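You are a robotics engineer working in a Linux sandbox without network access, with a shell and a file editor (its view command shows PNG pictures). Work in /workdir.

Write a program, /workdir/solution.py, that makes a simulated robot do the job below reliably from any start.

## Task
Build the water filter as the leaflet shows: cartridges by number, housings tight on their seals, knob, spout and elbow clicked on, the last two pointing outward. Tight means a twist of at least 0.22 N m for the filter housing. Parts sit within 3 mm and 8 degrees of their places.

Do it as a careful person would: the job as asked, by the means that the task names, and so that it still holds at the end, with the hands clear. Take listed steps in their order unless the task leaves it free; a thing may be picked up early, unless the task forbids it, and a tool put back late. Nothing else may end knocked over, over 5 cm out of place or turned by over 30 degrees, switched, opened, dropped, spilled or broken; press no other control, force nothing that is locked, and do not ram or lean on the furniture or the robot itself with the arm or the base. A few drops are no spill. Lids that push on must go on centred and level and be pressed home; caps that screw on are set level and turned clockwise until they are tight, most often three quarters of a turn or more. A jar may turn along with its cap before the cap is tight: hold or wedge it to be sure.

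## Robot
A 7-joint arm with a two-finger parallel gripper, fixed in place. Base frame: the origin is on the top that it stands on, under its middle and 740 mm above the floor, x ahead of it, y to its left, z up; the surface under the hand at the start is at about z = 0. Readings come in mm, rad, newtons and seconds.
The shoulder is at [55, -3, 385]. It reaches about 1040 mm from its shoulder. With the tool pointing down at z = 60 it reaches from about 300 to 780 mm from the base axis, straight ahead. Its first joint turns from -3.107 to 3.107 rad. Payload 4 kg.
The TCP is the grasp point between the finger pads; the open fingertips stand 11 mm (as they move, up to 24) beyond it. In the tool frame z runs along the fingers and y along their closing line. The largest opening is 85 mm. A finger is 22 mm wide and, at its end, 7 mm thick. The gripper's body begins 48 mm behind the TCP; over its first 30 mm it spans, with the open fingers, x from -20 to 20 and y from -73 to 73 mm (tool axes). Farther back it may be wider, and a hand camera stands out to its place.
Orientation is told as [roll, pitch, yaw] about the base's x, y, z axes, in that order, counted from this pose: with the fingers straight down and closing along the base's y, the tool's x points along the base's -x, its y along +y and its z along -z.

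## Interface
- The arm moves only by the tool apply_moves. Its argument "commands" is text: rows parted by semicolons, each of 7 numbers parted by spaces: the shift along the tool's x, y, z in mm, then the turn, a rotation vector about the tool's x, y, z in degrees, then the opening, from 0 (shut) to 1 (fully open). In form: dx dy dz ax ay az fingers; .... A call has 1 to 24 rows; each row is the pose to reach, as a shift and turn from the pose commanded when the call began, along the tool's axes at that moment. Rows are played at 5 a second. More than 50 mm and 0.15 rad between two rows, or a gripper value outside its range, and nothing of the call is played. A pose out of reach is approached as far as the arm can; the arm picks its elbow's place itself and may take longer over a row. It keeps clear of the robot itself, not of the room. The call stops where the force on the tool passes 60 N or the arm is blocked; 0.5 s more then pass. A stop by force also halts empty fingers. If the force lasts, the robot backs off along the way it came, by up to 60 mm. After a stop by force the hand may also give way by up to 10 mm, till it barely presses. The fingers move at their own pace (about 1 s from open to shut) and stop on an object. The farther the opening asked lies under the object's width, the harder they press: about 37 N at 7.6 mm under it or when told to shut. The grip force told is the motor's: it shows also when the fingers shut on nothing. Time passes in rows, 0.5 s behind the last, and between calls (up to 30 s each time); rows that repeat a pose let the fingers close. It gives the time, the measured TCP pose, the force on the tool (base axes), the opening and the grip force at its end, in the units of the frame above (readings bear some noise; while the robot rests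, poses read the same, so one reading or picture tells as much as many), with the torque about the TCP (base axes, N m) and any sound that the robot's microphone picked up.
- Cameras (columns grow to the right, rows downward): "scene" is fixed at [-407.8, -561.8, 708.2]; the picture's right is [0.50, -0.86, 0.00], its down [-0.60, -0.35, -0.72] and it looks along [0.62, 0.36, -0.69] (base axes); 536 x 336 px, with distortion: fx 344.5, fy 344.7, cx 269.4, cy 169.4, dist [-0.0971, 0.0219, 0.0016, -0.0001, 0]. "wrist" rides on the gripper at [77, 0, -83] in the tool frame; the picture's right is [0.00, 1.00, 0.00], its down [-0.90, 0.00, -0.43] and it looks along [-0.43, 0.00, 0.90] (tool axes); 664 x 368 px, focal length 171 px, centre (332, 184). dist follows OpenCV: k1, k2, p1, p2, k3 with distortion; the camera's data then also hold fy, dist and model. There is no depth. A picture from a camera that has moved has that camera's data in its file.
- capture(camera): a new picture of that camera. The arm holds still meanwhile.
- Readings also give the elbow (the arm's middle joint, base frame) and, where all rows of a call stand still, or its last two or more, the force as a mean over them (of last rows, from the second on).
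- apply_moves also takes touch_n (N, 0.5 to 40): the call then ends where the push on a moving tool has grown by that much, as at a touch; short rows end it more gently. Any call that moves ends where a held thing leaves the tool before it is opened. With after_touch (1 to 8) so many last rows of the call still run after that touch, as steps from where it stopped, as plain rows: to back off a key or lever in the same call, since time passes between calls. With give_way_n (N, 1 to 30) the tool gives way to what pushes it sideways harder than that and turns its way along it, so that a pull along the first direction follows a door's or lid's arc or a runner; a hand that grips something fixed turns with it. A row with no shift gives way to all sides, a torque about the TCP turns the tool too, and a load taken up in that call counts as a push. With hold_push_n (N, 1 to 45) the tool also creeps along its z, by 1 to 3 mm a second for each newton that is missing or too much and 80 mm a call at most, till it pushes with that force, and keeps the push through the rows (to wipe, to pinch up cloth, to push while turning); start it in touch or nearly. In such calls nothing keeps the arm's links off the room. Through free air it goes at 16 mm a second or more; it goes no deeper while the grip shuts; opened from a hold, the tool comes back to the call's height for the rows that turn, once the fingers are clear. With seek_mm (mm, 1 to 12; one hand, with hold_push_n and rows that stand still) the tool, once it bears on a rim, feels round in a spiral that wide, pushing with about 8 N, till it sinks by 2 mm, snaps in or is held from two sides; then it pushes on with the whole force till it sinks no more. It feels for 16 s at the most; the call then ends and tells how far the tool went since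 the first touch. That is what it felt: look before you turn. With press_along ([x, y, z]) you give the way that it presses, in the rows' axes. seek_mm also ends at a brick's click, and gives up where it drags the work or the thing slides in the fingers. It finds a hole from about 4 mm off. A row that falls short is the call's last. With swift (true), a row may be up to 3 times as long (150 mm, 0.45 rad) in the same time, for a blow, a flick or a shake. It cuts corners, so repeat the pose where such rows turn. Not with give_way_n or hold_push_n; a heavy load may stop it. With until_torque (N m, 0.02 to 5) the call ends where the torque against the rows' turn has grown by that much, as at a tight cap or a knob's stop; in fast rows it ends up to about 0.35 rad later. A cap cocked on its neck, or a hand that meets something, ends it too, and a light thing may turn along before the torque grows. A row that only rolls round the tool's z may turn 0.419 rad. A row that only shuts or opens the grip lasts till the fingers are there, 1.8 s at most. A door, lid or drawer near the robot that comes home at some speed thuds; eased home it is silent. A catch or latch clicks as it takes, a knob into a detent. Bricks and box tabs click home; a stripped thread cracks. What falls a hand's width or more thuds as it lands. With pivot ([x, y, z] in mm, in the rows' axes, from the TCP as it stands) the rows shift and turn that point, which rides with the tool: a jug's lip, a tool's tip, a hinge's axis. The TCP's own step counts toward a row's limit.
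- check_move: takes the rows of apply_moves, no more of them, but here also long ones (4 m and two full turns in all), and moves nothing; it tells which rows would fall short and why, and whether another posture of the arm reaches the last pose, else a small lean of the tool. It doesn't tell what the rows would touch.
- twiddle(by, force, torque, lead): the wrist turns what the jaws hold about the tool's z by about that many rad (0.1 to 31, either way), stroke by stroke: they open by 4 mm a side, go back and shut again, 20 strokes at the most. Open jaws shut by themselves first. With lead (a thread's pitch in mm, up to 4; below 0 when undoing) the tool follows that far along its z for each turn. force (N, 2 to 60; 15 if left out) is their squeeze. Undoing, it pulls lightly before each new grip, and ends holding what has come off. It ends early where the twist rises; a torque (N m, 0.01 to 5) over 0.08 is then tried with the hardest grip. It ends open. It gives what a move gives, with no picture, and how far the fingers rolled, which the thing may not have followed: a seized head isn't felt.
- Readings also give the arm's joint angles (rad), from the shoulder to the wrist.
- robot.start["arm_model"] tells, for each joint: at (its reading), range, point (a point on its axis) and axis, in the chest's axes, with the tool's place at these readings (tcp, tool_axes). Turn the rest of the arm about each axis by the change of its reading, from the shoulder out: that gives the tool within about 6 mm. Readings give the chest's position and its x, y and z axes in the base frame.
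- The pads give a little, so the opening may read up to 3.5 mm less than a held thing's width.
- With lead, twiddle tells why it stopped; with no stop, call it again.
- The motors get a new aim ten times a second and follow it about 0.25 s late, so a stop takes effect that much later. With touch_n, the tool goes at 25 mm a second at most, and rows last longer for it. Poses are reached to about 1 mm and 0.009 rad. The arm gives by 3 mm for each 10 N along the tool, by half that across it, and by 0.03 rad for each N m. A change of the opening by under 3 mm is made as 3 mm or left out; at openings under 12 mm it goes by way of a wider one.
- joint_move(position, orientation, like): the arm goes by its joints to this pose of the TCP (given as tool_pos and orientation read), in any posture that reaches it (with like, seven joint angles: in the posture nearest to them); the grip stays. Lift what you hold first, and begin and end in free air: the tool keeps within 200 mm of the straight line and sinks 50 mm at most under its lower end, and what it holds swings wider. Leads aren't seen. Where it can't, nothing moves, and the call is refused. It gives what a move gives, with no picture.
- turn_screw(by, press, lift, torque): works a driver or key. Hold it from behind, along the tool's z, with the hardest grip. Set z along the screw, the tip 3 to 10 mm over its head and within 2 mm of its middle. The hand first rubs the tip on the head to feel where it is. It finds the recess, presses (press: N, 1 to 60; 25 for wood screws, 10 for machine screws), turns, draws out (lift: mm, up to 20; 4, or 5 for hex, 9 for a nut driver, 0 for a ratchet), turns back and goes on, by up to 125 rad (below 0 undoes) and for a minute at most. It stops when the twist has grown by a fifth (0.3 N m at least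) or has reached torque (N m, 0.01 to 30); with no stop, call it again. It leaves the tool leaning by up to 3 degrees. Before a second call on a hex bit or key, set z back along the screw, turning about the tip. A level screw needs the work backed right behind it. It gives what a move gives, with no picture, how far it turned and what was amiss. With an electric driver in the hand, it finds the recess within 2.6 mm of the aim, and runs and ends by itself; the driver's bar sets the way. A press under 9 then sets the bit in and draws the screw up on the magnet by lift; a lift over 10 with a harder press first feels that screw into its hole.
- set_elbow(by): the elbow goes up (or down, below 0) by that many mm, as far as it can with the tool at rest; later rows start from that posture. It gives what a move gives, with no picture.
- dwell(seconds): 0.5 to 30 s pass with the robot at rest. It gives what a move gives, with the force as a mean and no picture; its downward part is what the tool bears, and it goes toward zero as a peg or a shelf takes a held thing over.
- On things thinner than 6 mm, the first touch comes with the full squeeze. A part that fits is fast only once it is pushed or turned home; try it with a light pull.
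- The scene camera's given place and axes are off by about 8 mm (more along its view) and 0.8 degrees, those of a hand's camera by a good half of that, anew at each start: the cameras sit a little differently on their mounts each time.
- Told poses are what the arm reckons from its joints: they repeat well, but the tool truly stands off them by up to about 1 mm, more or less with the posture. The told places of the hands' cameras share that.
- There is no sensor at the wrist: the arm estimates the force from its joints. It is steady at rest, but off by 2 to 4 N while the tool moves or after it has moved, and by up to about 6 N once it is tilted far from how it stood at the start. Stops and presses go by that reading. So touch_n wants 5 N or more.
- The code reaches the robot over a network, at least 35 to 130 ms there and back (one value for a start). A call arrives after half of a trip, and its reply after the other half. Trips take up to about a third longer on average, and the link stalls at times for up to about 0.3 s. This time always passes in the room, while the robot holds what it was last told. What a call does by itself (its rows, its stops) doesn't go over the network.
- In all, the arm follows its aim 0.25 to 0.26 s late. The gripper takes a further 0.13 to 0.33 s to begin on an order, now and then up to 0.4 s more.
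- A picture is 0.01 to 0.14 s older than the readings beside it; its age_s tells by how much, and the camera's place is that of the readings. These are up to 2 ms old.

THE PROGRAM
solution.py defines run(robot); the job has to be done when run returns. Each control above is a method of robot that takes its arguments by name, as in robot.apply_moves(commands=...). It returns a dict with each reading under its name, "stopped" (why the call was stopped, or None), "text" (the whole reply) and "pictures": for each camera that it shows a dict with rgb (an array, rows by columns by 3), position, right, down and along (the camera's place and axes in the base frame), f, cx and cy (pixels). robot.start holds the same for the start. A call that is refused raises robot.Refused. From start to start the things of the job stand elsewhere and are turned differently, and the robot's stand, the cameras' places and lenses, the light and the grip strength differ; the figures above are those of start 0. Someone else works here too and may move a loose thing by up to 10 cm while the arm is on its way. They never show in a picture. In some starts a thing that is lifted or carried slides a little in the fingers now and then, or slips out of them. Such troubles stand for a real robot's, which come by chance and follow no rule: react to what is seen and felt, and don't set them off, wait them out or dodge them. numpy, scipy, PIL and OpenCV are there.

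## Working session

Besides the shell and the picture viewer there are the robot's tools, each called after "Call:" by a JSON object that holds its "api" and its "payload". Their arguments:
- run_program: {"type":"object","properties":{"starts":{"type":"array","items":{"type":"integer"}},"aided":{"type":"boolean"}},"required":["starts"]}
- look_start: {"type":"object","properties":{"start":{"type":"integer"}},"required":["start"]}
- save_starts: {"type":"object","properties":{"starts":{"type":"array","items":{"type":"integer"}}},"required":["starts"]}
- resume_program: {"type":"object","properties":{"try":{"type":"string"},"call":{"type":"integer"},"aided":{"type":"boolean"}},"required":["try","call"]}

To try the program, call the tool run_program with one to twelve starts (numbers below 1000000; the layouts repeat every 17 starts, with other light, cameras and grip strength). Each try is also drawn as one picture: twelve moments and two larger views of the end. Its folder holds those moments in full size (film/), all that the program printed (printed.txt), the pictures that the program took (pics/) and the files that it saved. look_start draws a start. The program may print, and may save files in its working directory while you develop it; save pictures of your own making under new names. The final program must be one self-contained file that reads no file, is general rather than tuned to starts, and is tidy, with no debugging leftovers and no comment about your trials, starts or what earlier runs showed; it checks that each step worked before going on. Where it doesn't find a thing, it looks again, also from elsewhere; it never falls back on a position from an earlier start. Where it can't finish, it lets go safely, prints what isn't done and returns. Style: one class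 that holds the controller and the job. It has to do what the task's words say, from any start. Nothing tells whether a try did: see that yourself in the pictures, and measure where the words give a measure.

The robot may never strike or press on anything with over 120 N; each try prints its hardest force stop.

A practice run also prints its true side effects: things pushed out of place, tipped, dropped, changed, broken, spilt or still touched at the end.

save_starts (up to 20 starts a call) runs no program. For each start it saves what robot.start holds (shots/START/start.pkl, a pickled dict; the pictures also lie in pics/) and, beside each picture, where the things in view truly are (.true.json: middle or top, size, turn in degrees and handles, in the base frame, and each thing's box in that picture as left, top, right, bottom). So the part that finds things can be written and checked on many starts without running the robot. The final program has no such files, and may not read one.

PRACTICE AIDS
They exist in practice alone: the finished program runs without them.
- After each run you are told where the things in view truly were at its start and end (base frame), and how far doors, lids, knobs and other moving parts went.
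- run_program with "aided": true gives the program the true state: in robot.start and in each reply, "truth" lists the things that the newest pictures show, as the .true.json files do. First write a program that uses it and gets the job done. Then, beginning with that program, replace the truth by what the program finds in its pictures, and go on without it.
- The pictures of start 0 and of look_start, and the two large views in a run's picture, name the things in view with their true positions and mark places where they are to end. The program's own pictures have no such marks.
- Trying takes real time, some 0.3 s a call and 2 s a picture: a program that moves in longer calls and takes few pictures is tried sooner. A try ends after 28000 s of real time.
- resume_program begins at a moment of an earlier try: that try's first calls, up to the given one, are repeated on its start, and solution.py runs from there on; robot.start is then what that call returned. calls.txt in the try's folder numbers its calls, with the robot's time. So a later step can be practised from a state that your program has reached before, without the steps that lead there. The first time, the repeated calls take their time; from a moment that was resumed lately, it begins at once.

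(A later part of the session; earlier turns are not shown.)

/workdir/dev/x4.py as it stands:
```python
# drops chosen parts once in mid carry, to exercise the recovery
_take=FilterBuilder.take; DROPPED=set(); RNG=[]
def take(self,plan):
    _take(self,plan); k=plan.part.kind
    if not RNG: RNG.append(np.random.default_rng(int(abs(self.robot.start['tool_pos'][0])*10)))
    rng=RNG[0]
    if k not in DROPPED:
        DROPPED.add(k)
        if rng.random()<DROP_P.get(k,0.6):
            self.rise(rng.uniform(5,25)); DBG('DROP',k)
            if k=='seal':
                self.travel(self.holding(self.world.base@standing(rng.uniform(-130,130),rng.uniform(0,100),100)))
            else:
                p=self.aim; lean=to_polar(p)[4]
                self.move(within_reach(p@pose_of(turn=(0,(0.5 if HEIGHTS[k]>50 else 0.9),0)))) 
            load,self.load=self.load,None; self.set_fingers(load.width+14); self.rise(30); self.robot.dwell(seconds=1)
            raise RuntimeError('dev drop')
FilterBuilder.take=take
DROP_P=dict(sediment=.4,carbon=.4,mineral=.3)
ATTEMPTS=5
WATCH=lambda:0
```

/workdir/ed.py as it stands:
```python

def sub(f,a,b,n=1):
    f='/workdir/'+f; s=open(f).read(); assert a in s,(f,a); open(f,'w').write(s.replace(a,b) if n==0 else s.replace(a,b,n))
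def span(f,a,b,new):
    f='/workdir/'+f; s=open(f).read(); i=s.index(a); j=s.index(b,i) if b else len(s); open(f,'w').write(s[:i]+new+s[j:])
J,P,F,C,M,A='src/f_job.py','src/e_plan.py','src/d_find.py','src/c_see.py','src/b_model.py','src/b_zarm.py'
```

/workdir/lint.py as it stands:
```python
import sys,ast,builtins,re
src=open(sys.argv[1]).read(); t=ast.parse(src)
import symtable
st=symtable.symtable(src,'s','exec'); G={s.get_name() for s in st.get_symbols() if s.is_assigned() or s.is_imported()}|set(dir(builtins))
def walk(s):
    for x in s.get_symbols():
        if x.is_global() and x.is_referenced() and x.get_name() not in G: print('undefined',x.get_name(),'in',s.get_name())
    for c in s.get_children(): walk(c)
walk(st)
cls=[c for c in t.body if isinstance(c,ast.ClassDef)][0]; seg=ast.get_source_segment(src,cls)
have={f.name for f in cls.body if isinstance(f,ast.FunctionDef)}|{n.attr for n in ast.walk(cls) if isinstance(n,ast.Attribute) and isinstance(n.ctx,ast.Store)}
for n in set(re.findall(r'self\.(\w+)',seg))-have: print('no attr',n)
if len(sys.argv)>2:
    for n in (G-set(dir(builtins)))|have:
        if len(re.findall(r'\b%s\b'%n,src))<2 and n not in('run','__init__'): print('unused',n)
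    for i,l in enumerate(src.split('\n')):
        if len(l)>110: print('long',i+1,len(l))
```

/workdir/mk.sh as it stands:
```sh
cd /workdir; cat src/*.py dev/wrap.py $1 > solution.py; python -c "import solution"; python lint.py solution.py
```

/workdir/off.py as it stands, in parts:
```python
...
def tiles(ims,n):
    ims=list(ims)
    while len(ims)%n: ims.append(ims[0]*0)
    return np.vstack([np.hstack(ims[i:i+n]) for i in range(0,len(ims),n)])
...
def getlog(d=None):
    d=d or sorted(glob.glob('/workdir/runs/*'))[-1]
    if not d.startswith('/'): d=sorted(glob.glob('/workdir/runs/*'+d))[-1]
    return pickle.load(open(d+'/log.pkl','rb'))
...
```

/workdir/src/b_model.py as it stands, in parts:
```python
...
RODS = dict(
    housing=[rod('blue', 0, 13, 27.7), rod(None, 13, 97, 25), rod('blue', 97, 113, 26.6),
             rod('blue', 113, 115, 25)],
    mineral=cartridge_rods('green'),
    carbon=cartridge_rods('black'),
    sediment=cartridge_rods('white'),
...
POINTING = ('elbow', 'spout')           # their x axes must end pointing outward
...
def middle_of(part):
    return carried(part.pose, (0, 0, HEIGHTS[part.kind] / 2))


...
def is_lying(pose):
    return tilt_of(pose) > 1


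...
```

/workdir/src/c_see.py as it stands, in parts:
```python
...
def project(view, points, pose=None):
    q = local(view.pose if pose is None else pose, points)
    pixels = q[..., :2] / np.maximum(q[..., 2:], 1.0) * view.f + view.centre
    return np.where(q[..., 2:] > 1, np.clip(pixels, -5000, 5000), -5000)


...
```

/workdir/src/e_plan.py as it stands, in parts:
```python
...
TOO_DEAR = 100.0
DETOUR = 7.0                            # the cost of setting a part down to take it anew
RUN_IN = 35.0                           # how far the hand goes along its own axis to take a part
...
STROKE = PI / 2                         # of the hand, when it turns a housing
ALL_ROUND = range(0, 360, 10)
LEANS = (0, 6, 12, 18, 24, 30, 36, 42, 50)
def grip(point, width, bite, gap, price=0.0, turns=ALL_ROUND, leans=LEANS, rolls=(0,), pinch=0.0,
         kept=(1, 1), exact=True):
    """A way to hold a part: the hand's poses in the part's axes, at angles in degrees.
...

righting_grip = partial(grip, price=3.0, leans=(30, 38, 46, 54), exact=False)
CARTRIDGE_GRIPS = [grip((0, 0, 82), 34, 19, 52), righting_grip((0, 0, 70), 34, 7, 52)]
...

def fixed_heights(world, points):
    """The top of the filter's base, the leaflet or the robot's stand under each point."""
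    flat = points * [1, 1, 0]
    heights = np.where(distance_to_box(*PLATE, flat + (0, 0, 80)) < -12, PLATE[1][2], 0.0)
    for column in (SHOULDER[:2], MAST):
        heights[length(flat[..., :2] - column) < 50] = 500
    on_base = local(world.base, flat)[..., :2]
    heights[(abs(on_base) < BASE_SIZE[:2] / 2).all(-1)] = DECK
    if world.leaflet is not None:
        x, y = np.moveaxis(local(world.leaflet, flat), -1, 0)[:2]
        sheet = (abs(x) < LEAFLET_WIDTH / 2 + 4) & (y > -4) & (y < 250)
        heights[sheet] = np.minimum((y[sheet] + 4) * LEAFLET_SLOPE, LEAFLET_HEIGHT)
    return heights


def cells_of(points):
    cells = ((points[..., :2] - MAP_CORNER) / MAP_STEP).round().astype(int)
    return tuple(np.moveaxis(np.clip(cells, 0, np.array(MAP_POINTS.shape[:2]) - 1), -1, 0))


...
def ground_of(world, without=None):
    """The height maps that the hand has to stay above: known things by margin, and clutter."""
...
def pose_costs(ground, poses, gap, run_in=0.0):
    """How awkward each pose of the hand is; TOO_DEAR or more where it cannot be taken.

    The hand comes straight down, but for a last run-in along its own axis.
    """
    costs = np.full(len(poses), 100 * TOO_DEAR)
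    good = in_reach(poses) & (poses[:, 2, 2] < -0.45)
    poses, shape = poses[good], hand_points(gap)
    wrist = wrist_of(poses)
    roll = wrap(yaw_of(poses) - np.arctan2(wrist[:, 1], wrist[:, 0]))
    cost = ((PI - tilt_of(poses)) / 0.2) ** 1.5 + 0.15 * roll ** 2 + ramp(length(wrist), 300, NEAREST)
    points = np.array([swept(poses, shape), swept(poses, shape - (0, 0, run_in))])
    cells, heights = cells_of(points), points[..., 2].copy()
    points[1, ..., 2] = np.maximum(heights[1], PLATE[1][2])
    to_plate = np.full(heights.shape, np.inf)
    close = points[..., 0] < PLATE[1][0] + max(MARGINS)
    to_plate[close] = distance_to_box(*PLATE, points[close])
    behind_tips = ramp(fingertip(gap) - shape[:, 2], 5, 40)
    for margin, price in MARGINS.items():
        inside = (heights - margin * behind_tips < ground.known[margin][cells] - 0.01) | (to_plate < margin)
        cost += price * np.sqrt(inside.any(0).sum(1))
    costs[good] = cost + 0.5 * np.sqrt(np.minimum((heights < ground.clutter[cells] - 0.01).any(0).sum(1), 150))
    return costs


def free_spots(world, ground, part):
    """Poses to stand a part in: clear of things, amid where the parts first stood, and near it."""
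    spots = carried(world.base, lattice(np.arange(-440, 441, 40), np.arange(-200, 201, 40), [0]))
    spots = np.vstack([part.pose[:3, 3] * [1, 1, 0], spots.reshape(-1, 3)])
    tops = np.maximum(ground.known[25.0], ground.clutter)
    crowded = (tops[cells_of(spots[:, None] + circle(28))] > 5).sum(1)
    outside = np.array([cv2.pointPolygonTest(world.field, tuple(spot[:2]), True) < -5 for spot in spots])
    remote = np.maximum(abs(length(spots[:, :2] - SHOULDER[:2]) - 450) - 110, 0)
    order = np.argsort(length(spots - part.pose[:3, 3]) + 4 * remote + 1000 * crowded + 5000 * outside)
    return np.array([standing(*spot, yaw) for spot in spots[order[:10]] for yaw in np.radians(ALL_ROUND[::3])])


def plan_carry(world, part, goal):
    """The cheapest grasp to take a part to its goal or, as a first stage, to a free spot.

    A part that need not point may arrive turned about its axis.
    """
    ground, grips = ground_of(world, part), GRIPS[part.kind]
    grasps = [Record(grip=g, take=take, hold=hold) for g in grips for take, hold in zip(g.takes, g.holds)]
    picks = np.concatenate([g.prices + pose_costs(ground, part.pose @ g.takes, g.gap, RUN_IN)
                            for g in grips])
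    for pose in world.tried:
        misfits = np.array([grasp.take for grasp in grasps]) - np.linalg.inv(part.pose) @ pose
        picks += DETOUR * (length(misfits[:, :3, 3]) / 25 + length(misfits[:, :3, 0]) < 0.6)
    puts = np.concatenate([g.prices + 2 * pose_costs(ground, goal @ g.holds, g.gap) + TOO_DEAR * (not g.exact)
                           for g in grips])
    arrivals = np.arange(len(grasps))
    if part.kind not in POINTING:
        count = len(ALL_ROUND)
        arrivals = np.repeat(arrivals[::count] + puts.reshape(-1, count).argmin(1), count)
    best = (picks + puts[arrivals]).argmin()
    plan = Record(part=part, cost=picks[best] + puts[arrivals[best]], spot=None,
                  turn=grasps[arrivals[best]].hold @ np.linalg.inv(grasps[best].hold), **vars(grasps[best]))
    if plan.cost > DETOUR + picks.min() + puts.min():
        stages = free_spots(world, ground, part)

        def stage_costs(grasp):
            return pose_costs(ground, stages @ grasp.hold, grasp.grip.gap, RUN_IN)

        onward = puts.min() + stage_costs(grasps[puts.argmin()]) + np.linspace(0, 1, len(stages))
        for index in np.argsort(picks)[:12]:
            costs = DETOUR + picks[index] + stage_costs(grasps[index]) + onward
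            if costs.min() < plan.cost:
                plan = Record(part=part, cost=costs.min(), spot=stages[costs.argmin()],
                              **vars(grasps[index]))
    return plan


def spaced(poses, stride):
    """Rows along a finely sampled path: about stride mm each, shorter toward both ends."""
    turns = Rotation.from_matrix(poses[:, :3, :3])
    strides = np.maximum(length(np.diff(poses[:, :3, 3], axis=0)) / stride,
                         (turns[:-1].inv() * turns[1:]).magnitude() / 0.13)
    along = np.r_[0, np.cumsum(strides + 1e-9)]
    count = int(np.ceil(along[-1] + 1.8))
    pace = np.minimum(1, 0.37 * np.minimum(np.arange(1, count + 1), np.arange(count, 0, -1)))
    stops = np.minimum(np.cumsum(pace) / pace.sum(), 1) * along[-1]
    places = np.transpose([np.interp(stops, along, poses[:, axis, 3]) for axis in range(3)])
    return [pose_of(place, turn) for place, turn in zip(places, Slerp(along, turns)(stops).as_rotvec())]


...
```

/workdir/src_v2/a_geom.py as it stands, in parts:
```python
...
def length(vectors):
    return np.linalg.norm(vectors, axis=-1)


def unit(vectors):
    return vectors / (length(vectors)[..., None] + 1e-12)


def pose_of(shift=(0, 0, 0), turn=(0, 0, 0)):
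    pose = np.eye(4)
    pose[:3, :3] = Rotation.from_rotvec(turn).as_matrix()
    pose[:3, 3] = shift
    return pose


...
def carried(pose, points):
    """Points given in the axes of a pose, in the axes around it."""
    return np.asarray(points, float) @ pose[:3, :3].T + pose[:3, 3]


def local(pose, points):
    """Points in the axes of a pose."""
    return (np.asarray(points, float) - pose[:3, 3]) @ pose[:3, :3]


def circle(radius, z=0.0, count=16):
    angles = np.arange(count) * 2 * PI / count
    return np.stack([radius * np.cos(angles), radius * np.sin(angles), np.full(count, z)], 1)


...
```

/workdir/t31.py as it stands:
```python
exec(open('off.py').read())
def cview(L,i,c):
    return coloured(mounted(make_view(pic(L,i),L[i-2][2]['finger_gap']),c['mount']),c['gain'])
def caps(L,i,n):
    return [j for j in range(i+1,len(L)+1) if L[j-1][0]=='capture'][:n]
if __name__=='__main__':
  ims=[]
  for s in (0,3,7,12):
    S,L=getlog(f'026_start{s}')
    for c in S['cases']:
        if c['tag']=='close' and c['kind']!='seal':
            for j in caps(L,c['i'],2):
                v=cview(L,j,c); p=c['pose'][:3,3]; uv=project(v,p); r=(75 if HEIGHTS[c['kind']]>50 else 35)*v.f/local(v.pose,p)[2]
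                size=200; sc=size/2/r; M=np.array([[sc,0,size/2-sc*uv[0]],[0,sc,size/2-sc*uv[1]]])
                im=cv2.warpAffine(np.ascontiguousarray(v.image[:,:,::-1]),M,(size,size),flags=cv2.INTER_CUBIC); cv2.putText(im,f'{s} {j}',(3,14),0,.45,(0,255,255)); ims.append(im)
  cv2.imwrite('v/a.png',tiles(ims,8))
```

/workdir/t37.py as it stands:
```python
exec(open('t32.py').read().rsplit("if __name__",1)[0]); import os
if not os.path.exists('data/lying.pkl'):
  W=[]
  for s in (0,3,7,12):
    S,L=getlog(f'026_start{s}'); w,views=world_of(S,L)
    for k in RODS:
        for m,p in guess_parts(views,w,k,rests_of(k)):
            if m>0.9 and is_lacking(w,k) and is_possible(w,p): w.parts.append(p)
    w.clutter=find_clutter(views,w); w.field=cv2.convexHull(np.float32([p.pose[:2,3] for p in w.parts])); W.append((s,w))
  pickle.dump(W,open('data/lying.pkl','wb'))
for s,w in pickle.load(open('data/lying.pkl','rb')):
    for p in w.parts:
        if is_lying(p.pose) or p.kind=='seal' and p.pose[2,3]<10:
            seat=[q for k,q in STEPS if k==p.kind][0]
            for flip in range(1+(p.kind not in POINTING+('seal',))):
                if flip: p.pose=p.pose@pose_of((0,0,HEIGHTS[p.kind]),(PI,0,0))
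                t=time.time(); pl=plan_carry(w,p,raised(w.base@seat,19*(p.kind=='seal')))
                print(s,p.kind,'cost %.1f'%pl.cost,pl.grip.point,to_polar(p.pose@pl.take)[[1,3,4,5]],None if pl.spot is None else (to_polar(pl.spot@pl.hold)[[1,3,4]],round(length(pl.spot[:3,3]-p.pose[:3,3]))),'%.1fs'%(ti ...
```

```bash
cd /workdir && cat > /tmp/e.py <<'E'
exec(open('/workdir/ed.py').read())
span(P,"righting_grip = partial","def fixed_heights",'''def lying_grips(point, width, depth, gap, **angles):
    """Grips for a part on its side, with the fingers reaching a depth below the point."""
    leans = np.array([38, 46, 54, 72, 90, 108, 126])
    bites = (depth - 11 * abs(np.cos(np.radians(leans)))) / np.sin(np.radians(leans))
    return [grip(point, width, bite, gap, 3.0, leans=[lean], exact=False, **angles)
            for lean, bite in zip(leans, bites)]


CARTRIDGE_GRIPS = [grip((0, 0, 82), 34, 19, 52), *lying_grips((0, 0, 68), 34, 13, 48),
                   *lying_grips((0, 0, 32), 34, 13, 48)[3:]]
TURNING_GRIP = grip((0, 0, 106), 55, 13, 70, 1.0)
GRIPS = dict(
    sediment=CARTRIDGE_GRIPS, carbon=CARTRIDGE_GRIPS, mineral=CARTRIDGE_GRIPS,
    seal=[grip((0, side, 2 + 0.19 * lean), 6, 2, 18, lean / 2, leans=[lean], pinch=3.5)
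          for side in (-24.6, 24.6) for lean in (0, 3, 6, 9, 12)]
    + [grip((0, 0, 2.5), 53, 7, 68, leans=range(0, 90, 10), pinch=50, kept=(0, 1), exact=False)],
    housing=[grip((0, 0, 106), 55, 22, 70), TURNING_GRIP, *lying_grips((0, 0, 76), 50, 17, 66),
             *lying_grips((0, 0, 38), 50, 17, 66)[3:]],
    knob=[grip((0, 0, 16), 28, 12, 42), grip((0, 0, 18), 28, 7, 42, 2.0), *lying_grips((0, 0, 15), 28, 10.5, 42)],
    elbow=[grip((0, 0, 20), 26, 16, 40, 0.0, (-15, 0, 15, 165, 180, 195)),
           grip((0, 0, 24), 26, 12, 40, 1.0, (-15, 0, 15, 165, 180, 195)),
           grip((25, 0, 26), 16, 18, 32, 2.0, (0, 180), LEANS[:7], LEANS),
           grip((25, 0, 26), 16, 9, 32, 4.0, (0, 180), LEANS[:7], LEANS),
           grip((8.5, 0, 26), 43, 9, 55, 5.0, (90, 270)),
           *lying_grips((8.5, 0, 25), 43, 7.5, 55, turns=(90, 270), rolls=[11], kept=(1, 0))],
    spout=[grip((3, 0, 106), 8, 19, 30, 0.0, (0, 180), LEANS[:7], LEANS[:4], kept=(1, 0)),
           grip((7, 0, 117), 8, 12, 26, 2.0, (0, 180), LEANS[:7], LEANS[:4], kept=(1, 0)),
           grip((14, 0, 124), 8, 10, 22, 4.0, (0, 180), LEANS[:7], LEANS[:5], kept=(1, 0)),
           *lying_grips((0, 0, 16), 32, 12, 46, turns=(90, 270))])


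''')
span(P,"def plan_carry(","def spaced(",'''def plan_carry(world, part, goal):
    """The cheapest grasp to take a part to its goal or, as a first stage, to a free spot.

    A part that need not point may arrive turned about its axis. One that lies where it cannot
    be stood up is first moved as it lies.
    """
    def staged(spots, next_hold, next_gap, extra):
        """Plans to leave the part at one of the spots, where it can be taken anew."""
        onward = DETOUR + extra + pose_costs(ground, spots @ next_hold, next_gap, RUN_IN)
        too_flat = (spots[0] @ holds)[:, 2, 2] > -LEAST_STEEP
        for index in np.argsort(picks + TOO_DEAR * too_flat)[:12]:
            costs = onward + np.linspace(0, 1, len(spots))
            costs += picks[index] + pose_costs(ground, spots @ holds[index], grips[index].gap, RUN_IN)
            yield Record(part=part, grip=grips[index], take=takes[index], hold=holds[index],
                         cost=costs.min(), spot=spots[costs.argmin()])

    ground, kinds = ground_of(world, part), GRIPS[part.kind]
    grips = [g for g in kinds for _ in g.takes]
    takes, holds = np.vstack([g.takes for g in kinds]), np.vstack([g.holds for g in kinds])
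    picks = np.hstack([g.prices + pose_costs(ground, part.pose @ g.takes, g.gap, RUN_IN) for g in kinds])
    for pose in world.tried:
        misfits = part.pose @ takes - pose
        picks += DETOUR * (length(misfits[:, :3, 3]) / 25 + length(misfits[:, :3, 0]) < 0.6)
    puts = np.hstack([g.prices + 2 * pose_costs(ground, goal @ g.holds, g.gap) if g.exact
                      else g.prices + np.inf for g in kinds])
    arrivals = np.arange(len(grips))
    if part.kind not in POINTING:
        count = len(ALL_ROUND)
        arrivals = np.repeat(arrivals[::count] + puts.reshape(-1, count).argmin(1), count)
    best = (picks + puts[arrivals]).argmin()
    plans = [Record(part=part, grip=grips[best], take=takes[best], hold=holds[best], spot=None,
                    cost=picks[best] + puts[arrivals[best]],
                    turn=holds[arrivals[best]] @ np.linalg.inv(holds[best]))]
    if plans[0].cost > DETOUR + picks.min() + puts.min():
        spots = free_spots(world, ground, part)
        plans += staged(spots, holds[puts.argmin()], grips[puts.argmin()].gap, puts.min())
        if is_lying(part.pose):
            camera, across, fingers = (part.pose @ takes)[:, 2, :3].T
            righting = (0.1 * camera + 3 * abs(across) + fingers + (holds[:, 2, 2] > -LEAST_STEEP)).argmin()
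            plans += staged(spots @ pose_of(middle_of(part) * (-1, -1, 0)) @ part.pose,
                            takes[righting], grips[righting].gap, 3 * DETOUR)
    return min(plans, key=lambda plan: plan.cost)


''')
sub(P,"(poses[:, 2, 2] < -0.45)","(poses[:, 2, 2] < -LEAST_STEEP)")
sub(P,"ALL_ROUND = range","LEAST_STEEP = 0.45                      # the sine of the fingers' slope\nALL_ROUND = range")
sub(P,"    spots = np.vstack([part.pose[:3, 3] * [1, 1, 0], spots.reshape(-1, 3)])","    spots = np.vstack([middle_of(part) * [1, 1, 0], spots.reshape(-1, 3)])")
sub(P,"    crowded = (tops[cells_of(spots[:, None] + circle(28))] > 5).sum(1)","    room = np.vstack([circle(28), circle(45 if is_lying(part.pose) else 0)])\n    crowded = (tops[cells_of(spots[:, None] + room)] > 5).sum(1)")
E
python /tmp/e.py; python t37.py 2>&1 | grep -v Warn
```

```text
0 mineral cost 41.2 (0, 0, 32) [461.09  -0.17   0.     0.  ] (array([350.3 ,  -2.42,   0.  ]), 171) 0.8s
0 mineral cost 39.1 (0, 0, 68) [650.22  -0.12   0.63   0.  ] (array([365.61,  -1.78,  -0.94]), 59) 0.7s
0 seal cost 10.8 (0, 24.6, 3.14) [376.56   2.66   0.1    0.  ] None 0.4s
0 spout cost 39.7 (0, 0, 16) [558.43  -0.01   0.08  -0.  ] (array([351.39,   0.01,   0.08]), 597) 1.0s
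3 housing cost 23.1 (0, 0, 106) [506.07   0.75  -1.05   0.  ] None 0.9s
3 housing cost 41.0 (0, 0, 76) [697.38   0.52  -0.31  -0.  ] (array([473.67,  -0.98,  -0.31]), 242) 0.7s
3 housing cost 44.7 (0, 0, 38) [675.32  -0.64   0.    -0.17] (array([523.68,   1.25,   0.  ]), 149) 0.7s
3 housing cost 44.5 (0, 0, 76) [643.25  -0.58   0.     0.  ] (array([462.11,  -0.23,   0.  ]), 260) 0.7s
3 mineral cost 28.8 (0, 0, 68) [379.59  -1.83  -0.91   0.  ] (array([318.11,   1.52,   0.66]), 389) 0.8s
3 mineral cost 51.1 (0, 0, 68) [470.81   2.25  -0.31   0.  ] (array([323.12,   1.35,  -0.31]), 414) 0.7s
3 carbon cost 30.6 (0, 0, 68) [321.37  -2.2   -0.63   0.  ] (array([327.84,  -1.33,   0.94]), 165) 0.7s
3 carbon cost 47.0 (0, 0, 32) [277.36  -1.94  -0.31   0.  ] (array([296.76,  -0.47,  -0.31]), 254) 0.5s
3 elbow cost 46.6 (8.5, 0, 25) [304.96  -2.68  -0.75  -0.07] (array([633.72,   0.07,   0.8 ]), 329) 0.7s
7 housing cost 1991.4 (0, 0, 76) [298.96   1.91  -0.53   0.62] (array([464.59,   1.37,  -0.53]), 325) 0.8s
7 housing cost 1467.0 (0, 0, 76) [323.77   2.    -0.53   0.62] (array([593.91,  -0.2 ,   0.94]), 256) 1.0s
7 mineral cost 39.0 (0, 0, 32) [688.71   0.57   0.     0.  ] (array([537.72,  -2.19,   0.  ]), 200) 0.8s
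7 mineral cost 38.4 (0, 0, 68) [688.71   0.57   0.     0.  ] (array([559.27,   0.9 ,   0.  ]), 142) 0.7s
7 carbon cost 28.2 (0, 0, 68) [565.36   2.07  -0.91   0.  ] (array([668.7 ,   0.08,   0.66]), 107) 1.1s
7 carbon cost 26.4 (0, 0, 68) [552.88  -2.03  -0.77   0.  ] (array([602.86,   0.79,   0.8 ]), 34) 1.1s
7 sediment cost 30.4 (0, 0, 68) [491.67   1.22  -0.63   0.  ] (array([677.  ,   1.06,   0.94]), 54) 0.9s
7 sediment cost 44.7 (0, 0, 32) [586.11   0.91   0.    -0.  ] (array([488.98,  -0.43,   0.  ]), 212) 0.8s
7 knob cost 37.4 (0, 0, 15) [720.98   1.55   0.     0.  ] (array([549.8 ,   0.73,   0.  ]), 263) 0.8s
7 knob cost 37.4 (0, 0, 15) [720.92  -1.58   0.    -0.  ] (array([549.8 ,   0.73,   0.  ]), 247) 0.8s
7 spout cost 2936.8 (14, 0, 124) [252.21  -2.17  -0.63  -0.42] (array([465.59,  -0.07,   0.52]), 268) 1.1s
12 housing cost 41.4 (0, 0, 38) [345.94  -0.58   0.    -0.17] (array([336.9 ,  -0.27,   0.  ]), 324) 1.0s
12 housing cost 42.1 (0, 0, 76) [346.77  -0.58  -0.    -0.17] (array([402.09,  -1.71,  -0.  ]), 402) 0.9s
12 housing cost 36.7 (0, 0, 76) [438.39   2.5   -0.62   0.21] (array([591.  ,   0.23,   0.94]), 239) 1.1s
12 housing cost 43.0 (0, 0, 38) [260.6   -0.73  -0.     0.  ] (array([353.37,  -1.14,  -0.  ]), 305) 0.9s
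12 elbow cost 27.3 (0, 0, 24) [689.59   2.14   0.67   0.34] (array([313.69,   0.47,  -0.87]), 269) 1.2s
12 spout cost 51.7 (0, 0, 16) [318.39  -0.37   0.55  -0.  ] (array([492.55,   0.64,   0.55]), 422) 0.9s
```

```bash
cd /workdir && ./mk.sh dev/x4.py
```

```text
(no output)
```

Call:
{"api": "run_program", "payload": {"starts": [1,5,9,13,14], "aided": true}}

```text
start 1: the program ran to its end; ended at 1390 s after 619 calls; force stops 0; side effects: none; picture: runs/027_start1/film.png
truly, at the start (base frame, mm): water filter base middle [436.0, -77.0, 34.0], turned -49.0 degrees; housing seal middle [473.0, 58.0, 19.0], turned -46.0 degrees; sediment cartridge middle [328.0, 183.0, 50.0], turned -75.0 degrees; housing seal middle [535.0, -7.0, 19.0], turned -46.0 degrees; carbon cartridge middle [238.0, 28.0, 50.0], turned 37.0 degrees; housing seal middle [598.0, -72.0, 19.0], turned -46.0 degrees; mineral cartridge middle [402.0, 153.0, 50.0], turned 132.0 degrees; filter housing middle [441.0, -307.0, 58.0], turned -142.0 degrees; filter housing middle [653.0, -259.0, 58.0], turned -44.0 degrees; filter housing middle [742.0, -153.0, 58.0], turned -17.0 degrees; gooseneck spout middle [529.0, -436.0, 65.0], turned -152.0 degrees; inlet elbow middle [154.0, 224.0, 18.0], turned 155.0 degrees; flow knob middle [371.0, 231.0, 13.0], turned -34.0 degrees; seal rest middle [535.0, -7.0, 8.0], turned -46.0 degrees; leaflet middle [667.0, 147.0, 133.0], turned -45.0 degrees
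truly, at the end (base frame, mm): water filter base middle [435.0, -78.0, 34.0], turned -48.0 degrees; sediment cartridge middle [384.0, -9.0, 92.0], turned -84.0 degrees; carbon cartridge middle [441.0, -73.0, 92.0], turned 52.0 degrees; mineral cartridge middle [498.0, -135.0, 92.0], turned 92.0 degrees; filter housing middle [384.0, -10.0, 104.0], turned 176.0 degrees; filter housing middle [498.0, -136.0, 104.0], turned -54.0 degrees; filter housing middle [441.0, -73.0, 104.0], turned -75.0 degrees; gooseneck spout middle [565.0, -184.0, 107.0], turned -49.0 degrees; inlet elbow middle [338.0, 41.0, 60.0], turned -50.0 degrees; flow knob middle [513.0, -204.0, 55.0], turned 165.0 degrees; seal rest middle [535.0, -6.0, 8.0], turned -46.0 degrees; leaflet middle [667.0, 147.0, 133.0], turned -45.0 degrees

start 5: the program ran to its end; ended at 838 s after 399 calls; force stops 0; side effects: none; picture: runs/027_start5/film.png
truly, at the start (base frame, mm): water filter base middle [65.0, -316.0, 34.0], turned -143.0 degrees; housing seal middle [196.0, -370.0, 19.0], turned -124.0 degrees; sediment cartridge middle [276.0, -336.0, 50.0], turned 71.0 degrees; housing seal middle [146.0, -444.0, 19.0], turned -124.0 degrees; carbon cartridge middle [183.0, -112.0, 50.0], turned -1.0 degrees; housing seal middle [95.0, -519.0, 19.0], turned -124.0 degrees; mineral cartridge middle [301.0, -222.0, 50.0], turned -54.0 degrees; filter housing middle [-264.0, -373.0, 58.0], turned -133.0 degrees; filter housing middle [-103.0, -513.0, 58.0], turned -62.0 degrees; filter housing middle [62.0, -651.0, 58.0], turned 164.0 degrees; gooseneck spout middle [-308.0, -471.0, 65.0], turned 111.0 degrees; inlet elbow middle [274.0, -128.0, 18.0], turned -44.0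 degrees; flow knob middle [430.0, -259.0, 13.0], turned -19.0 degrees; seal rest middle [146.0, -444.0, 8.0], turned -124.0 degrees; leaflet middle [314.0, -520.0, 133.0], turned -135.0 degrees
truly, at the end (base frame, mm): water filter base middle [65.0, -316.0, 34.0], turned -143.0 degrees; housing seal middle [1.0, -373.0, 45.0], turned 67.0 degrees; sediment cartridge middle [233.0, -386.0, 18.0], turned 150.0 degrees; housing seal middle [138.0, -270.0, 45.0], turned -76.0 degrees; carbon cartridge middle [183.0, -112.0, 50.0], turned -1.0 degrees; housing seal middle [69.0, -321.0, 45.0], turned -91.0 degrees; mineral cartridge middle [301.0, -222.0, 50.0], turned -54.0 degrees; filter housing middle [-264.0, -373.0, 58.0], turned -133.0 degrees; filter housing middle [-103.0, -513.0, 58.0], turned -62.0 degrees; filter housing middle [62.0, -651.0, 58.0], turned 164.0 degrees; gooseneck spout middle [-308.0, -471.0, 65.0], turned 111.0 degrees; inlet elbow middle [274.0, -128.0, 18.0], turned -44.0 degrees; flow knob middle [430.0, -259.0, 13.0], turned -19.0 degrees; seal rest middle [143.0, -447.0, 8.0], turned -124.0 degrees; leaflet middle [314.0, -520.0, 133.0], turned -135.0 degrees

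start 9: the program ran to its end; ended at 1102 s after 542 calls; force stops 0; side effects: none; picture: runs/027_start9/film.png
truly, at the start (base frame, mm): water filter base middle [389.0, 65.0, 34.0], turned -126.0 degrees; housing seal middle [607.0, 40.0, 19.0], turned -134.0 degrees; sediment cartridge middle [704.0, 121.0, 50.0], turned -148.0 degrees; housing seal middle [545.0, -25.0, 19.0], turned -134.0 degrees; carbon cartridge middle [572.0, 249.0, 50.0], turned 33.0 degrees; housing seal middle [483.0, -90.0, 19.0], turned -134.0 degrees; mineral cartridge middle [766.0, 201.0, 50.0], turned 72.0 degrees; filter housing middle [204.0, -100.0, 58.0], turned -151.0 degrees; filter housing middle [281.0, -153.0, 58.0], turned -137.0 degrees; filter housing middle [311.0, -294.0, 58.0], turned -7.0 degrees; gooseneck spout middle [186.0, -212.0, 65.0], turned -112.0 degrees; inlet elbow middle [487.0, 313.0, 18.0], turned -111.0 degrees; flow knob middle [606.0, 177.0, 13.0], turned 83.0 degrees; leaflet middle [639.0, -155.0, 133.0], turned -133.0 degrees
truly, at the end (base frame, mm): water filter base middle [389.0, 65.0, 34.0], turned -126.0 degrees; housing seal middle [607.0, 41.0, 19.0], turned -134.0 degrees; sediment cartridge middle [704.0, 121.0, 50.0], turned -148.0 degrees; housing seal middle [400.0, 61.0, 57.0], turned -132.0 degrees; carbon cartridge middle [572.0, 249.0, 50.0], turned 33.0 degrees; housing seal middle [444.0, 130.0, 45.0], turned -114.0 degrees; mineral cartridge middle [766.0, 201.0, 50.0], turned 72.0 degrees; filter housing middle [204.0, -100.0, 58.0], turned -151.0 degrees; filter housing middle [281.0, -153.0, 58.0], turned -137.0 degrees; filter housing middle [311.0, -294.0, 58.0], turned -7.0 degrees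; gooseneck spout middle [186.0, -212.0, 65.0], turned -112.0 degrees; inlet elbow middle [487.0, 313.0, 18.0], turned -111.0 degrees; flow knob middle [606.0, 177.0, 13.0], turned 83.0 degrees; seal rest middle [545.0, -24.0, 8.0], turned -134.0 degrees; leaflet middle [639.0, -155.0, 133.0], turned -133.0 degrees

start 13: the program ran to its end; ended at 1265 s after 635 calls; force stops 0; side effects: none; picture: runs/027_start13/film.png
truly, at the start (base frame, mm): water filter base middle [420.0, -78.0, 34.0], turned -33.0 degrees; housing seal middle [456.0, 113.0, 19.0], turned -52.0 degrees; sediment cartridge middle [295.0, 144.0, 50.0], turned -154.0 degrees; housing seal middle [511.0, 42.0, 19.0], turned -52.0 degrees; carbon cartridge middle [233.0, 169.0, 50.0], turned -17.0 degrees; housing seal middle [566.0, -30.0, 19.0], turned -52.0 degrees; mineral cartridge middle [400.0, 256.0, 50.0], turned -52.0 degrees; filter housing middle [572.0, -274.0, 58.0], turned -37.0 degrees; filter housing middle [672.0, -170.0, 58.0], turned 49.0 degrees; filter housing middle [815.0, -218.0, 58.0], turned 55.0 degrees; gooseneck spout middle [699.0, -266.0, 65.0], turned 102.0 degrees; inlet elbow middle [145.0, 117.0, 18.0], turned 166.0 degrees; flow knob middle [336.0, 270.0, 13.0], turned 139.0 degrees; seal rest middle [511.0, 42.0, 8.0], turned -52.0 degrees; leaflet middle [658.0, 120.0, 133.0], turned -45.0 degrees
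truly, at the end (base frame, mm): water filter base middle [420.0, -78.0, 34.0], turned -33.0 degrees; housing seal middle [353.0, -26.0, 45.0], turned -34.0 degrees; sediment cartridge middle [295.0, 144.0, 50.0], turned -154.0 degrees; housing seal middle [491.0, -117.0, 57.0], turned 4.0 degrees; carbon cartridge middle [233.0, 169.0, 50.0], turned -17.0 degrees; housing seal middle [425.0, -71.0, 45.0], turned 11.0 degrees; mineral cartridge middle [400.0, 256.0, 50.0], turned -52.0 degrees; filter housing middle [572.0, -274.0, 58.0], turned -37.0 degrees; filter housing middle [672.0, -170.0, 58.0], turned 49.0 degrees; filter housing middle [815.0, -218.0, 58.0], turned 55.0 degrees; gooseneck spout middle [699.0, -266.0, 65.0], turned 102.0 degrees; inlet elbow middle [145.0, 117.0, 18.0], turned 166.0 degrees; flow knob middle [336.0, 270.0, 13.0], turned 139.0 degrees; seal rest middle [514.0, 46.0, 8.0], turned -51.0 degrees; leaflet middle [658.0, 120.0, 133.0], turned -45.0 degrees

start 14: the program ran to its end; ended at 1519 s after 660 calls; force stops 0; side effects: none; picture: runs/027_start14/film.png
truly, at the start (base frame, mm): water filter base middle [329.0, -285.0, 34.0], turned -180.0 degrees; housing seal middle [394.0, -402.0, 19.0], turned -178.0 degrees; sediment cartridge middle [579.0, -236.0, 50.0], turned 141.0 degrees; housing seal middle [304.0, -405.0, 19.0], turned -178.0 degrees; carbon cartridge middle [425.0, -151.0, 50.0], turned 46.0 degrees; housing seal middle [214.0, -409.0, 19.0], turned -178.0 degrees; mineral cartridge middle [570.0, -393.0, 50.0], turned 8.0 degrees; filter housing middle [190.0, -144.0, 58.0], turned 157.0 degrees; filter housing middle [66.0, -182.0, 58.0], turned -142.0 degrees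; filter housing middle [79.0, -422.0, 58.0], turned -46.0 degrees; gooseneck spout middle [-36.0, -165.0, 65.0], turned -151.0 degrees; inlet elbow middle [586.0, -326.0, 18.0], turned 87.0 degrees; flow knob middle [726.0, -198.0, 13.0], turned 21.0 degrees
truly, at the end (base frame, mm): water filter base middle [329.0, -284.0, 34.0], turned 180.0 degrees; filter housing middle [329.0, -292.0, 104.0], turned 165.0 degrees; filter housing middle [244.0, -291.0, 104.0], turned -85.0 degrees; filter housing middle [414.0, -292.0, 104.0], turned -34.0 degrees; gooseneck spout middle [-36.0, -165.0, 65.0], turned -151.0 degrees; inlet elbow middle [586.0, -326.0, 18.0], turned 87.0 degrees; flow knob middle [671.0, -221.0, 17.0], turned -94.0 degrees; seal rest middle [305.0, -405.0, 8.0], turned -178.0 degrees; leaflet middle [388.0, -576.0, 133.0], turned -178.0 degrees
```

```bash
cd /workdir; cat > rec.sh <<'E'
grep -E "DROP|Trouble|TROUBLE|doubt|end |plan.* 0$|TEXT|Error|DONE|${2:-zzzz}" runs/$1/o.txt | grep -v "dev drop" | cut -c1-${3:-125}
E
chmod +x rec.sh; for s in 1 5; do echo "## $s"; ./rec.sh 027_start$s | awk '!($2=="doubt" && $5<0.3)'; done
```

```text
## 1
 63 DROP seal
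 68 TROUBLE 0 [478.2 -72.6 154.9] [473 59 19] tilt 0; [479 -94 63] tilt 0; [598 -71 19] tilt 0;
104 doubt seal 1.67 0.86 [-77.3 117.5 18.5] 0 true [0 -0.1 0.5] tilt 0
108 doubt seal 1.64 0.83 [102.6 124.7 18.5] 0 true [0.4 -0.1 0.5] tilt 0
112 doubt seal 1.18 0.97 [41.1 20.4 62.5] 0 true [0.3 -0.1 0.5] tilt 0
194 DROP carbon
199 TROUBLE 0 [353 41.6 159.6] [376 125 18] tilt 90;
237 doubt carbon 1.19 0.92 [-191.4 89.3 17] 1.57 true [-0.3 -0.6 1] tilt 90
239 end carbon 0 2 
242 end carbon 100 0.3 
242 plan carbon 48 [0 0 32] [0.66 254.7 29.7 -0.92 -0.31 0] 0
255 plan carbon 26.9 [0 0 68] [1.23 478.4 28.5 -2.53 -0.77 0] 0
413 DROP knob
418 TROUBLE 0 [421.5 251.4 102.8] [408 258 14] tilt 90;
457 doubt knob 1.84 0.86 [-267.3 205.5 13.8] 1.57 true [-0.1 -0.1 0.2] tilt 90
459 end knob 0 1.13 
461 end knob 26 0.9 
461 plan knob 43.4 [0 0 15] [0.7 334.8 29.4 -0.25 -0.31 0] 0
473 plan knob 31.5 [0 0 15] [1.41 363.4 26.7 -2.01 -0.91 0] 0
554 DROP spout
559 TROUBLE 0 [541.8 -428.4 182.8] [491 -454 65] tilt 0;
596 doubt spout 1.21 0.72 [322.2 -191.3 65.9] 0 true [-0.7 -0.4 -0.9] tilt 0 yaw 2
619 DONE sed 0 car 0 min 1 hou 1 hou 1 hou 1 kno 1 elb 1/y-2 spo 1/y-1
## 5
 65 DROP seal
 70 TROUBLE 0 [26.1 -433.5 155.2] [22 -479 3] tilt 180; [145 -445 19] tilt 0; [95 -519 19] tilt 0;
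105 doubt carbon 1.16 0.87 [-216.5 -94.1 57.2] 0.03 true [0.1 -0.9 -7.2] tilt 0
114 doubt seal 1.79 0.94 [131.7 104.7 2.5] 0 true [-0.2 -0.4 0.5] tilt 180
118 doubt seal 1.78 0.9 [12.5 151.1 18.5] 0 true [-0.6 -0.4 0.5] tilt 0
122 doubt seal 1.72 0.93 [97.2 180.9 18.5] 0 true [-0.4 0.1 0.5] tilt 0
198 DROP sediment
203 TROUBLE 0 [276 -336.1 158.7] [233 -386 18] tilt 90;
241 doubt sediment 1.73 0.98 [-92.7 156.3 17] 1.57 true [-0.1 -0 1] tilt 90
245 end sediment 0 0.96 
249 end sediment 100 0.99 
249 plan sediment 38.2 [0 0 32] [-1.12 413.3 27.5 -0.98 0 0] 0
Trouble: the hand met something in its way
258 TROUBLE 1 [242.8 -370.1 37.4] [233 -386 18] tilt 90;
Trouble: the fingers missed the sediment
300 TROUBLE 2 [140.5 -274.7 128] [233 -386 18] tilt 90;
338 doubt sediment 1.71 0.98 [-92.8 156.4 17] 1.57 true [-0.2 -0 1] tilt 90
340 end sediment 0 0.99 
344 end sediment 100 1.01 
344 plan sediment 27.9 [0 0 68] [-0.63 346.9 29.5 -1.47 -0.63 0] 0
Trouble: the hand met something in its way
352 TROUBLE 3 [249.9 -357.5 38.1] [233 -386 18] tilt 90;
Trouble: the fingers missed the sediment
394 TROUBLE 4 [138 -275 128.7] [233 -386 18] tilt 90;
399 DONE sed 167/t90 car 243 min 338 hou 344 hou 261 hou 181 kno 515 elb 137/y99 spo 262/y-106
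```

```bash
cd /workdir && grep "doubt" runs/027_start*/o.txt | awk '$0 ~ /inf/' | cut -c10-130 | head -30; for s in 14; do echo "## $s"; ./rec.sh 027_start$s | awk '!($2=="doubt" && $5<0.3)'; done; cat > t38.py <<'E'
exec(open('t31.py').read().split("if __name__")[0])
ims=[]
for d in sys.argv[1:]:
    S,L=getlog(d)
    for c in S['cases']:
        if c['tag'].startswith('end'):
            v=cview(L,c['i'],c); p=carried(c['pose'],(0,0,float(c['tag'][3:]))); uv=project(v,p); r=(RODS[c['kind']][0].radius+8)*v.f/local(v.pose,p)[2]
            size=160; sc=size/2/r; M=np.array([[sc,0,size/2-sc*uv[0]],[0,sc,size/2-sc*uv[1]]])
            im=cv2.warpAffine(np.ascontiguousarray(v.image[:,:,::-1]),M,(size,size),flags=cv2.INTER_CUBIC); cv2.putText(im,'%d %.2f'%(c['i'],abs(unit(v.pose[:3,3]-p)@c['pose'][:3,2])),(3,14),0,.45,(0,255,255)); cv2.circle(im,(size//2,size//2),1,(0,0,255),-1); ims.append(im)
cv2.imwrite('v/a.png',tiles(ims,8))
E
python t38.py 027_start1 027_start5 027_start14
```

```text
start1/o.txt:100 doubt seal inf 0 [-84.9 8.06 44.5] 0 true [87 66.7 -25.5] tilt 0
start1/o.txt:233 doubt carbon inf 0.03 [-2.51 15.4 92] 0 true [-70.1 189.8 -74] tilt 90
start1/o.txt:453 doubt knob inf 0 [146.1 -27.1 55] 0 true [-104.8 462.5 -41] tilt 90
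start1/o.txt:592 doubt spout inf 0.16 [151.6 21.9 107.9] 0 true [-72.6 -262.1 -42.9] tilt 0 yaw -95
start13/o.txt:109 doubt seal inf 0 [-85.2 7.38 44.5] 0 true [103.3 138 -25.5] tilt 0
start13/o.txt:272 doubt seal inf 0.9 [80.3 6.09 58.2] 0.48 true [0.7 -0.1 -1.2] tilt 153
start13/o.txt:371 doubt seal inf 0.91 [80.6 5.78 58.1] 0.48 true [0.7 0.1 -1.1] tilt 153
start13/o.txt:469 doubt seal inf 0.92 [80.4 5.7 58.1] 0.48 true [0.6 0.2 -1.1] tilt 153
start13/o.txt:568 doubt seal inf 0.9 [80.7 5.87 58.9] 0.47 true [0.4 0.2 -1.9] tilt 153
start14/o.txt:119 doubt seal inf 0 [-85 8.22 44.5] 0 true [-19.9 -109.5 -25.5] tilt 0
start14/o.txt:305 doubt housing inf 0 [-84.9 8.14 104.5] 0 true [-223.7 148.6 -46.5] tilt 0
start14/o.txt:472 doubt knob inf 0 [146.1 -27 55] 0 true [484.5 33 -38] tilt 135
start14/o.txt:524 doubt knob inf 0 [145.9 -27.5 55] 0 true [486.5 34.7 -38] tilt 135
start14/o.txt:577 doubt knob inf 0 [146.1 -27.4 55] 0 true [486.6 34.9 -38] tilt 135
start14/o.txt:637 doubt knob inf 0 [146 -27.3 55] 0 true [485.6 35 -38] tilt 135
start5/o.txt:110 doubt seal inf 0 [-84.9 8.02 44.5] 0 true [6.7 -173.4 -25.5] tilt 0
start5/o.txt:237 doubt sediment inf 0.24 [-85 11.1 92] 0 true [92.6 -112 -74] tilt 90
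start5/o.txt:292 doubt sediment inf 0.26 [-84.6 11 92] 0 true [93 -111.6 -74] tilt 90
start5/o.txt:334 doubt sediment inf 0.23 [-84.9 10.6 92] 0 true [93.1 -112.4 -74] tilt 90
start5/o.txt:386 doubt sediment inf 0.25 [-84.3 11.4 92] 0 true [93.1 -111.2 -74] tilt 90
start9/o.txt:180 doubt seal inf 0.99 [-4.21 11.8 58.3] 0.47 true [0.7 0.1 -1.3] tilt 27
start9/o.txt:276 doubt seal inf 1 [-3.95 11.5 57.4] 0.48 true [0.9 0.3 -0.4] tilt 27
start9/o.txt:374 doubt seal inf 1 [-4.1 11.5 57.7] 0.47 true [0.8 0.2 -0.7] tilt 27
start9/o.txt:472 doubt seal inf 1 [-3.98 11.5 57.7] 0.47 true [0.8 0.3 -0.7] tilt 27
## 14
 56 doubt carbon 1.04 0.86 [-95.8 -133.9 50] 0 true [0.9 -0.4 0] tilt 0
 61 doubt spout 1.04 0.72 [347.9 -130.4 65.9] 0 true [0.7 -0.1 -0.9] tilt 0 yaw 1
 72 DROP seal
 77 TROUBLE 0 [220.9 -311.1 154] [394 -402 19] tilt 0; [199 -321 45] tilt 0; [214 -409 19] tilt 0;
110 doubt spout 1.12 0.69 [348.1 -129.7 65.9] 0 true [1.1 0.1 -0.9] tilt 0 yaw 2
115 doubt carbon 1.01 0.87 [-95.9 -133.8 50] 0 true [0.8 -0.6 0] tilt 0
124 doubt seal 1.63 0.9 [115.8 123.9 18.5] 0 true [0.5 -0 0.5] tilt 0
128 doubt seal 1.55 0.94 [-63.9 117.1 18.5] 0 true [0.8 -0.5 0.5] tilt 0
140 doubt seal 0.67 0.94 [130.4 36.1 44.5] 0 true [0.4 0.3 0.5] tilt 0
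263 DROP housing
268 TROUBLE 0 [78.9 -422.4 182.1] [190 -144 58] tilt 0; [66 -182 58] tilt 0; [79 -458 58] tilt 0;
301 doubt spout 1.12 0.71 [348 -130.1 65.9] 0 true [0.9 0.1 -0.9] tilt 0 yaw 1
309 doubt housing 1.44 0.61 [250.5 172.6 57.5] 0 true [-0 0.4 0.5] tilt 0
314 doubt housing 1.42 0.64 [138 -141.4 57.5] 0 true [-0.3 -0.1 0.5] tilt 0
319 doubt housing 1.33 0.57 [262.7 -103.7 57.5] 0 true [0.3 0.1 0.5] tilt 0
427 DROP knob
432 TROUBLE 0 [729.8 -196.2 107.9] [667 -223 17] tilt 135;
466 doubt spout 1.19 0.7 [348.7 -126.9 65.9] 0 true [1.1 0.1 -0.9] tilt 0 yaw 0
477 doubt knob 1.5 0.54 [-335 -59.3 13.8] 1.57 true [3.4 1.6 3.2] tilt 135
479 end knob 0 1.11 
481 end knob 26 1.38 
481 plan knob 37 [0 0 15] [-0.36 645.1 27.2 -0.45 0 0] 0
Trouble: the fingers missed the knob
489 TROUBLE 1 [666.9 -220.1 27.7] [669 -220 17] tilt 135;
529 doubt knob 1.49 0.53 [-336.9 -61.8 13.8] 1.57 true [3.7 1.5 3.2] tilt 135
531 end knob 0 1.09 
533 end knob 26 1.41 
533 plan knob 37 [0 0 15] [-0.36 649.9 27.2 -0.55 0 0] 0
Trouble: the knob is not where it was
536 TROUBLE 2 [669.1 -227.5 115.3] [669 -221 17] tilt 135;
571 doubt spout 1.2 0.7 [348.1 -126.8 65.9] 0 true [0.8 0 -0.9] tilt 0 yaw 2
582 doubt knob 1.5 0.54 [-337 -61.7 13.8] 1.57 true [3.5 1.4 3.2] tilt 135
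584 end knob 0 1.16 
586 end knob 26 0.89 
586 plan knob 34.6 [0 0 15] [0.03 503.6 26.7 -1.18 -0.91 0] 0
Trouble: the fingers missed the knob
595 TROUBLE 3 [655.6 -207.2 26.8] [668 -221 17] tilt 135;
631 doubt spout 1.14 0.71 [348.4 -126.9 65.9] 0 true [1 0.1 -0.9] tilt 0 yaw 1
642 doubt knob 1.47 0.55 [-335.7 -60.9 13.8] 1.57 true [3.8 2.4 3.2] tilt 135
644 end knob 0 1.16 
646 end knob 26 0.95 
646 plan knob 34.9 [0 0 15] [-0.09 528.7 29.1 2.1 0.63 0] 0
Trouble: the fingers missed the knob
655 TROUBLE 4 [673.2 -213.6 29.3] [671 -222 17] tilt 136;
660 DONE sed 0 car 0 min 1 hou 0 hou 0 hou 1 kno 491/t135 elb 116/y-93 spo 250/y29
```

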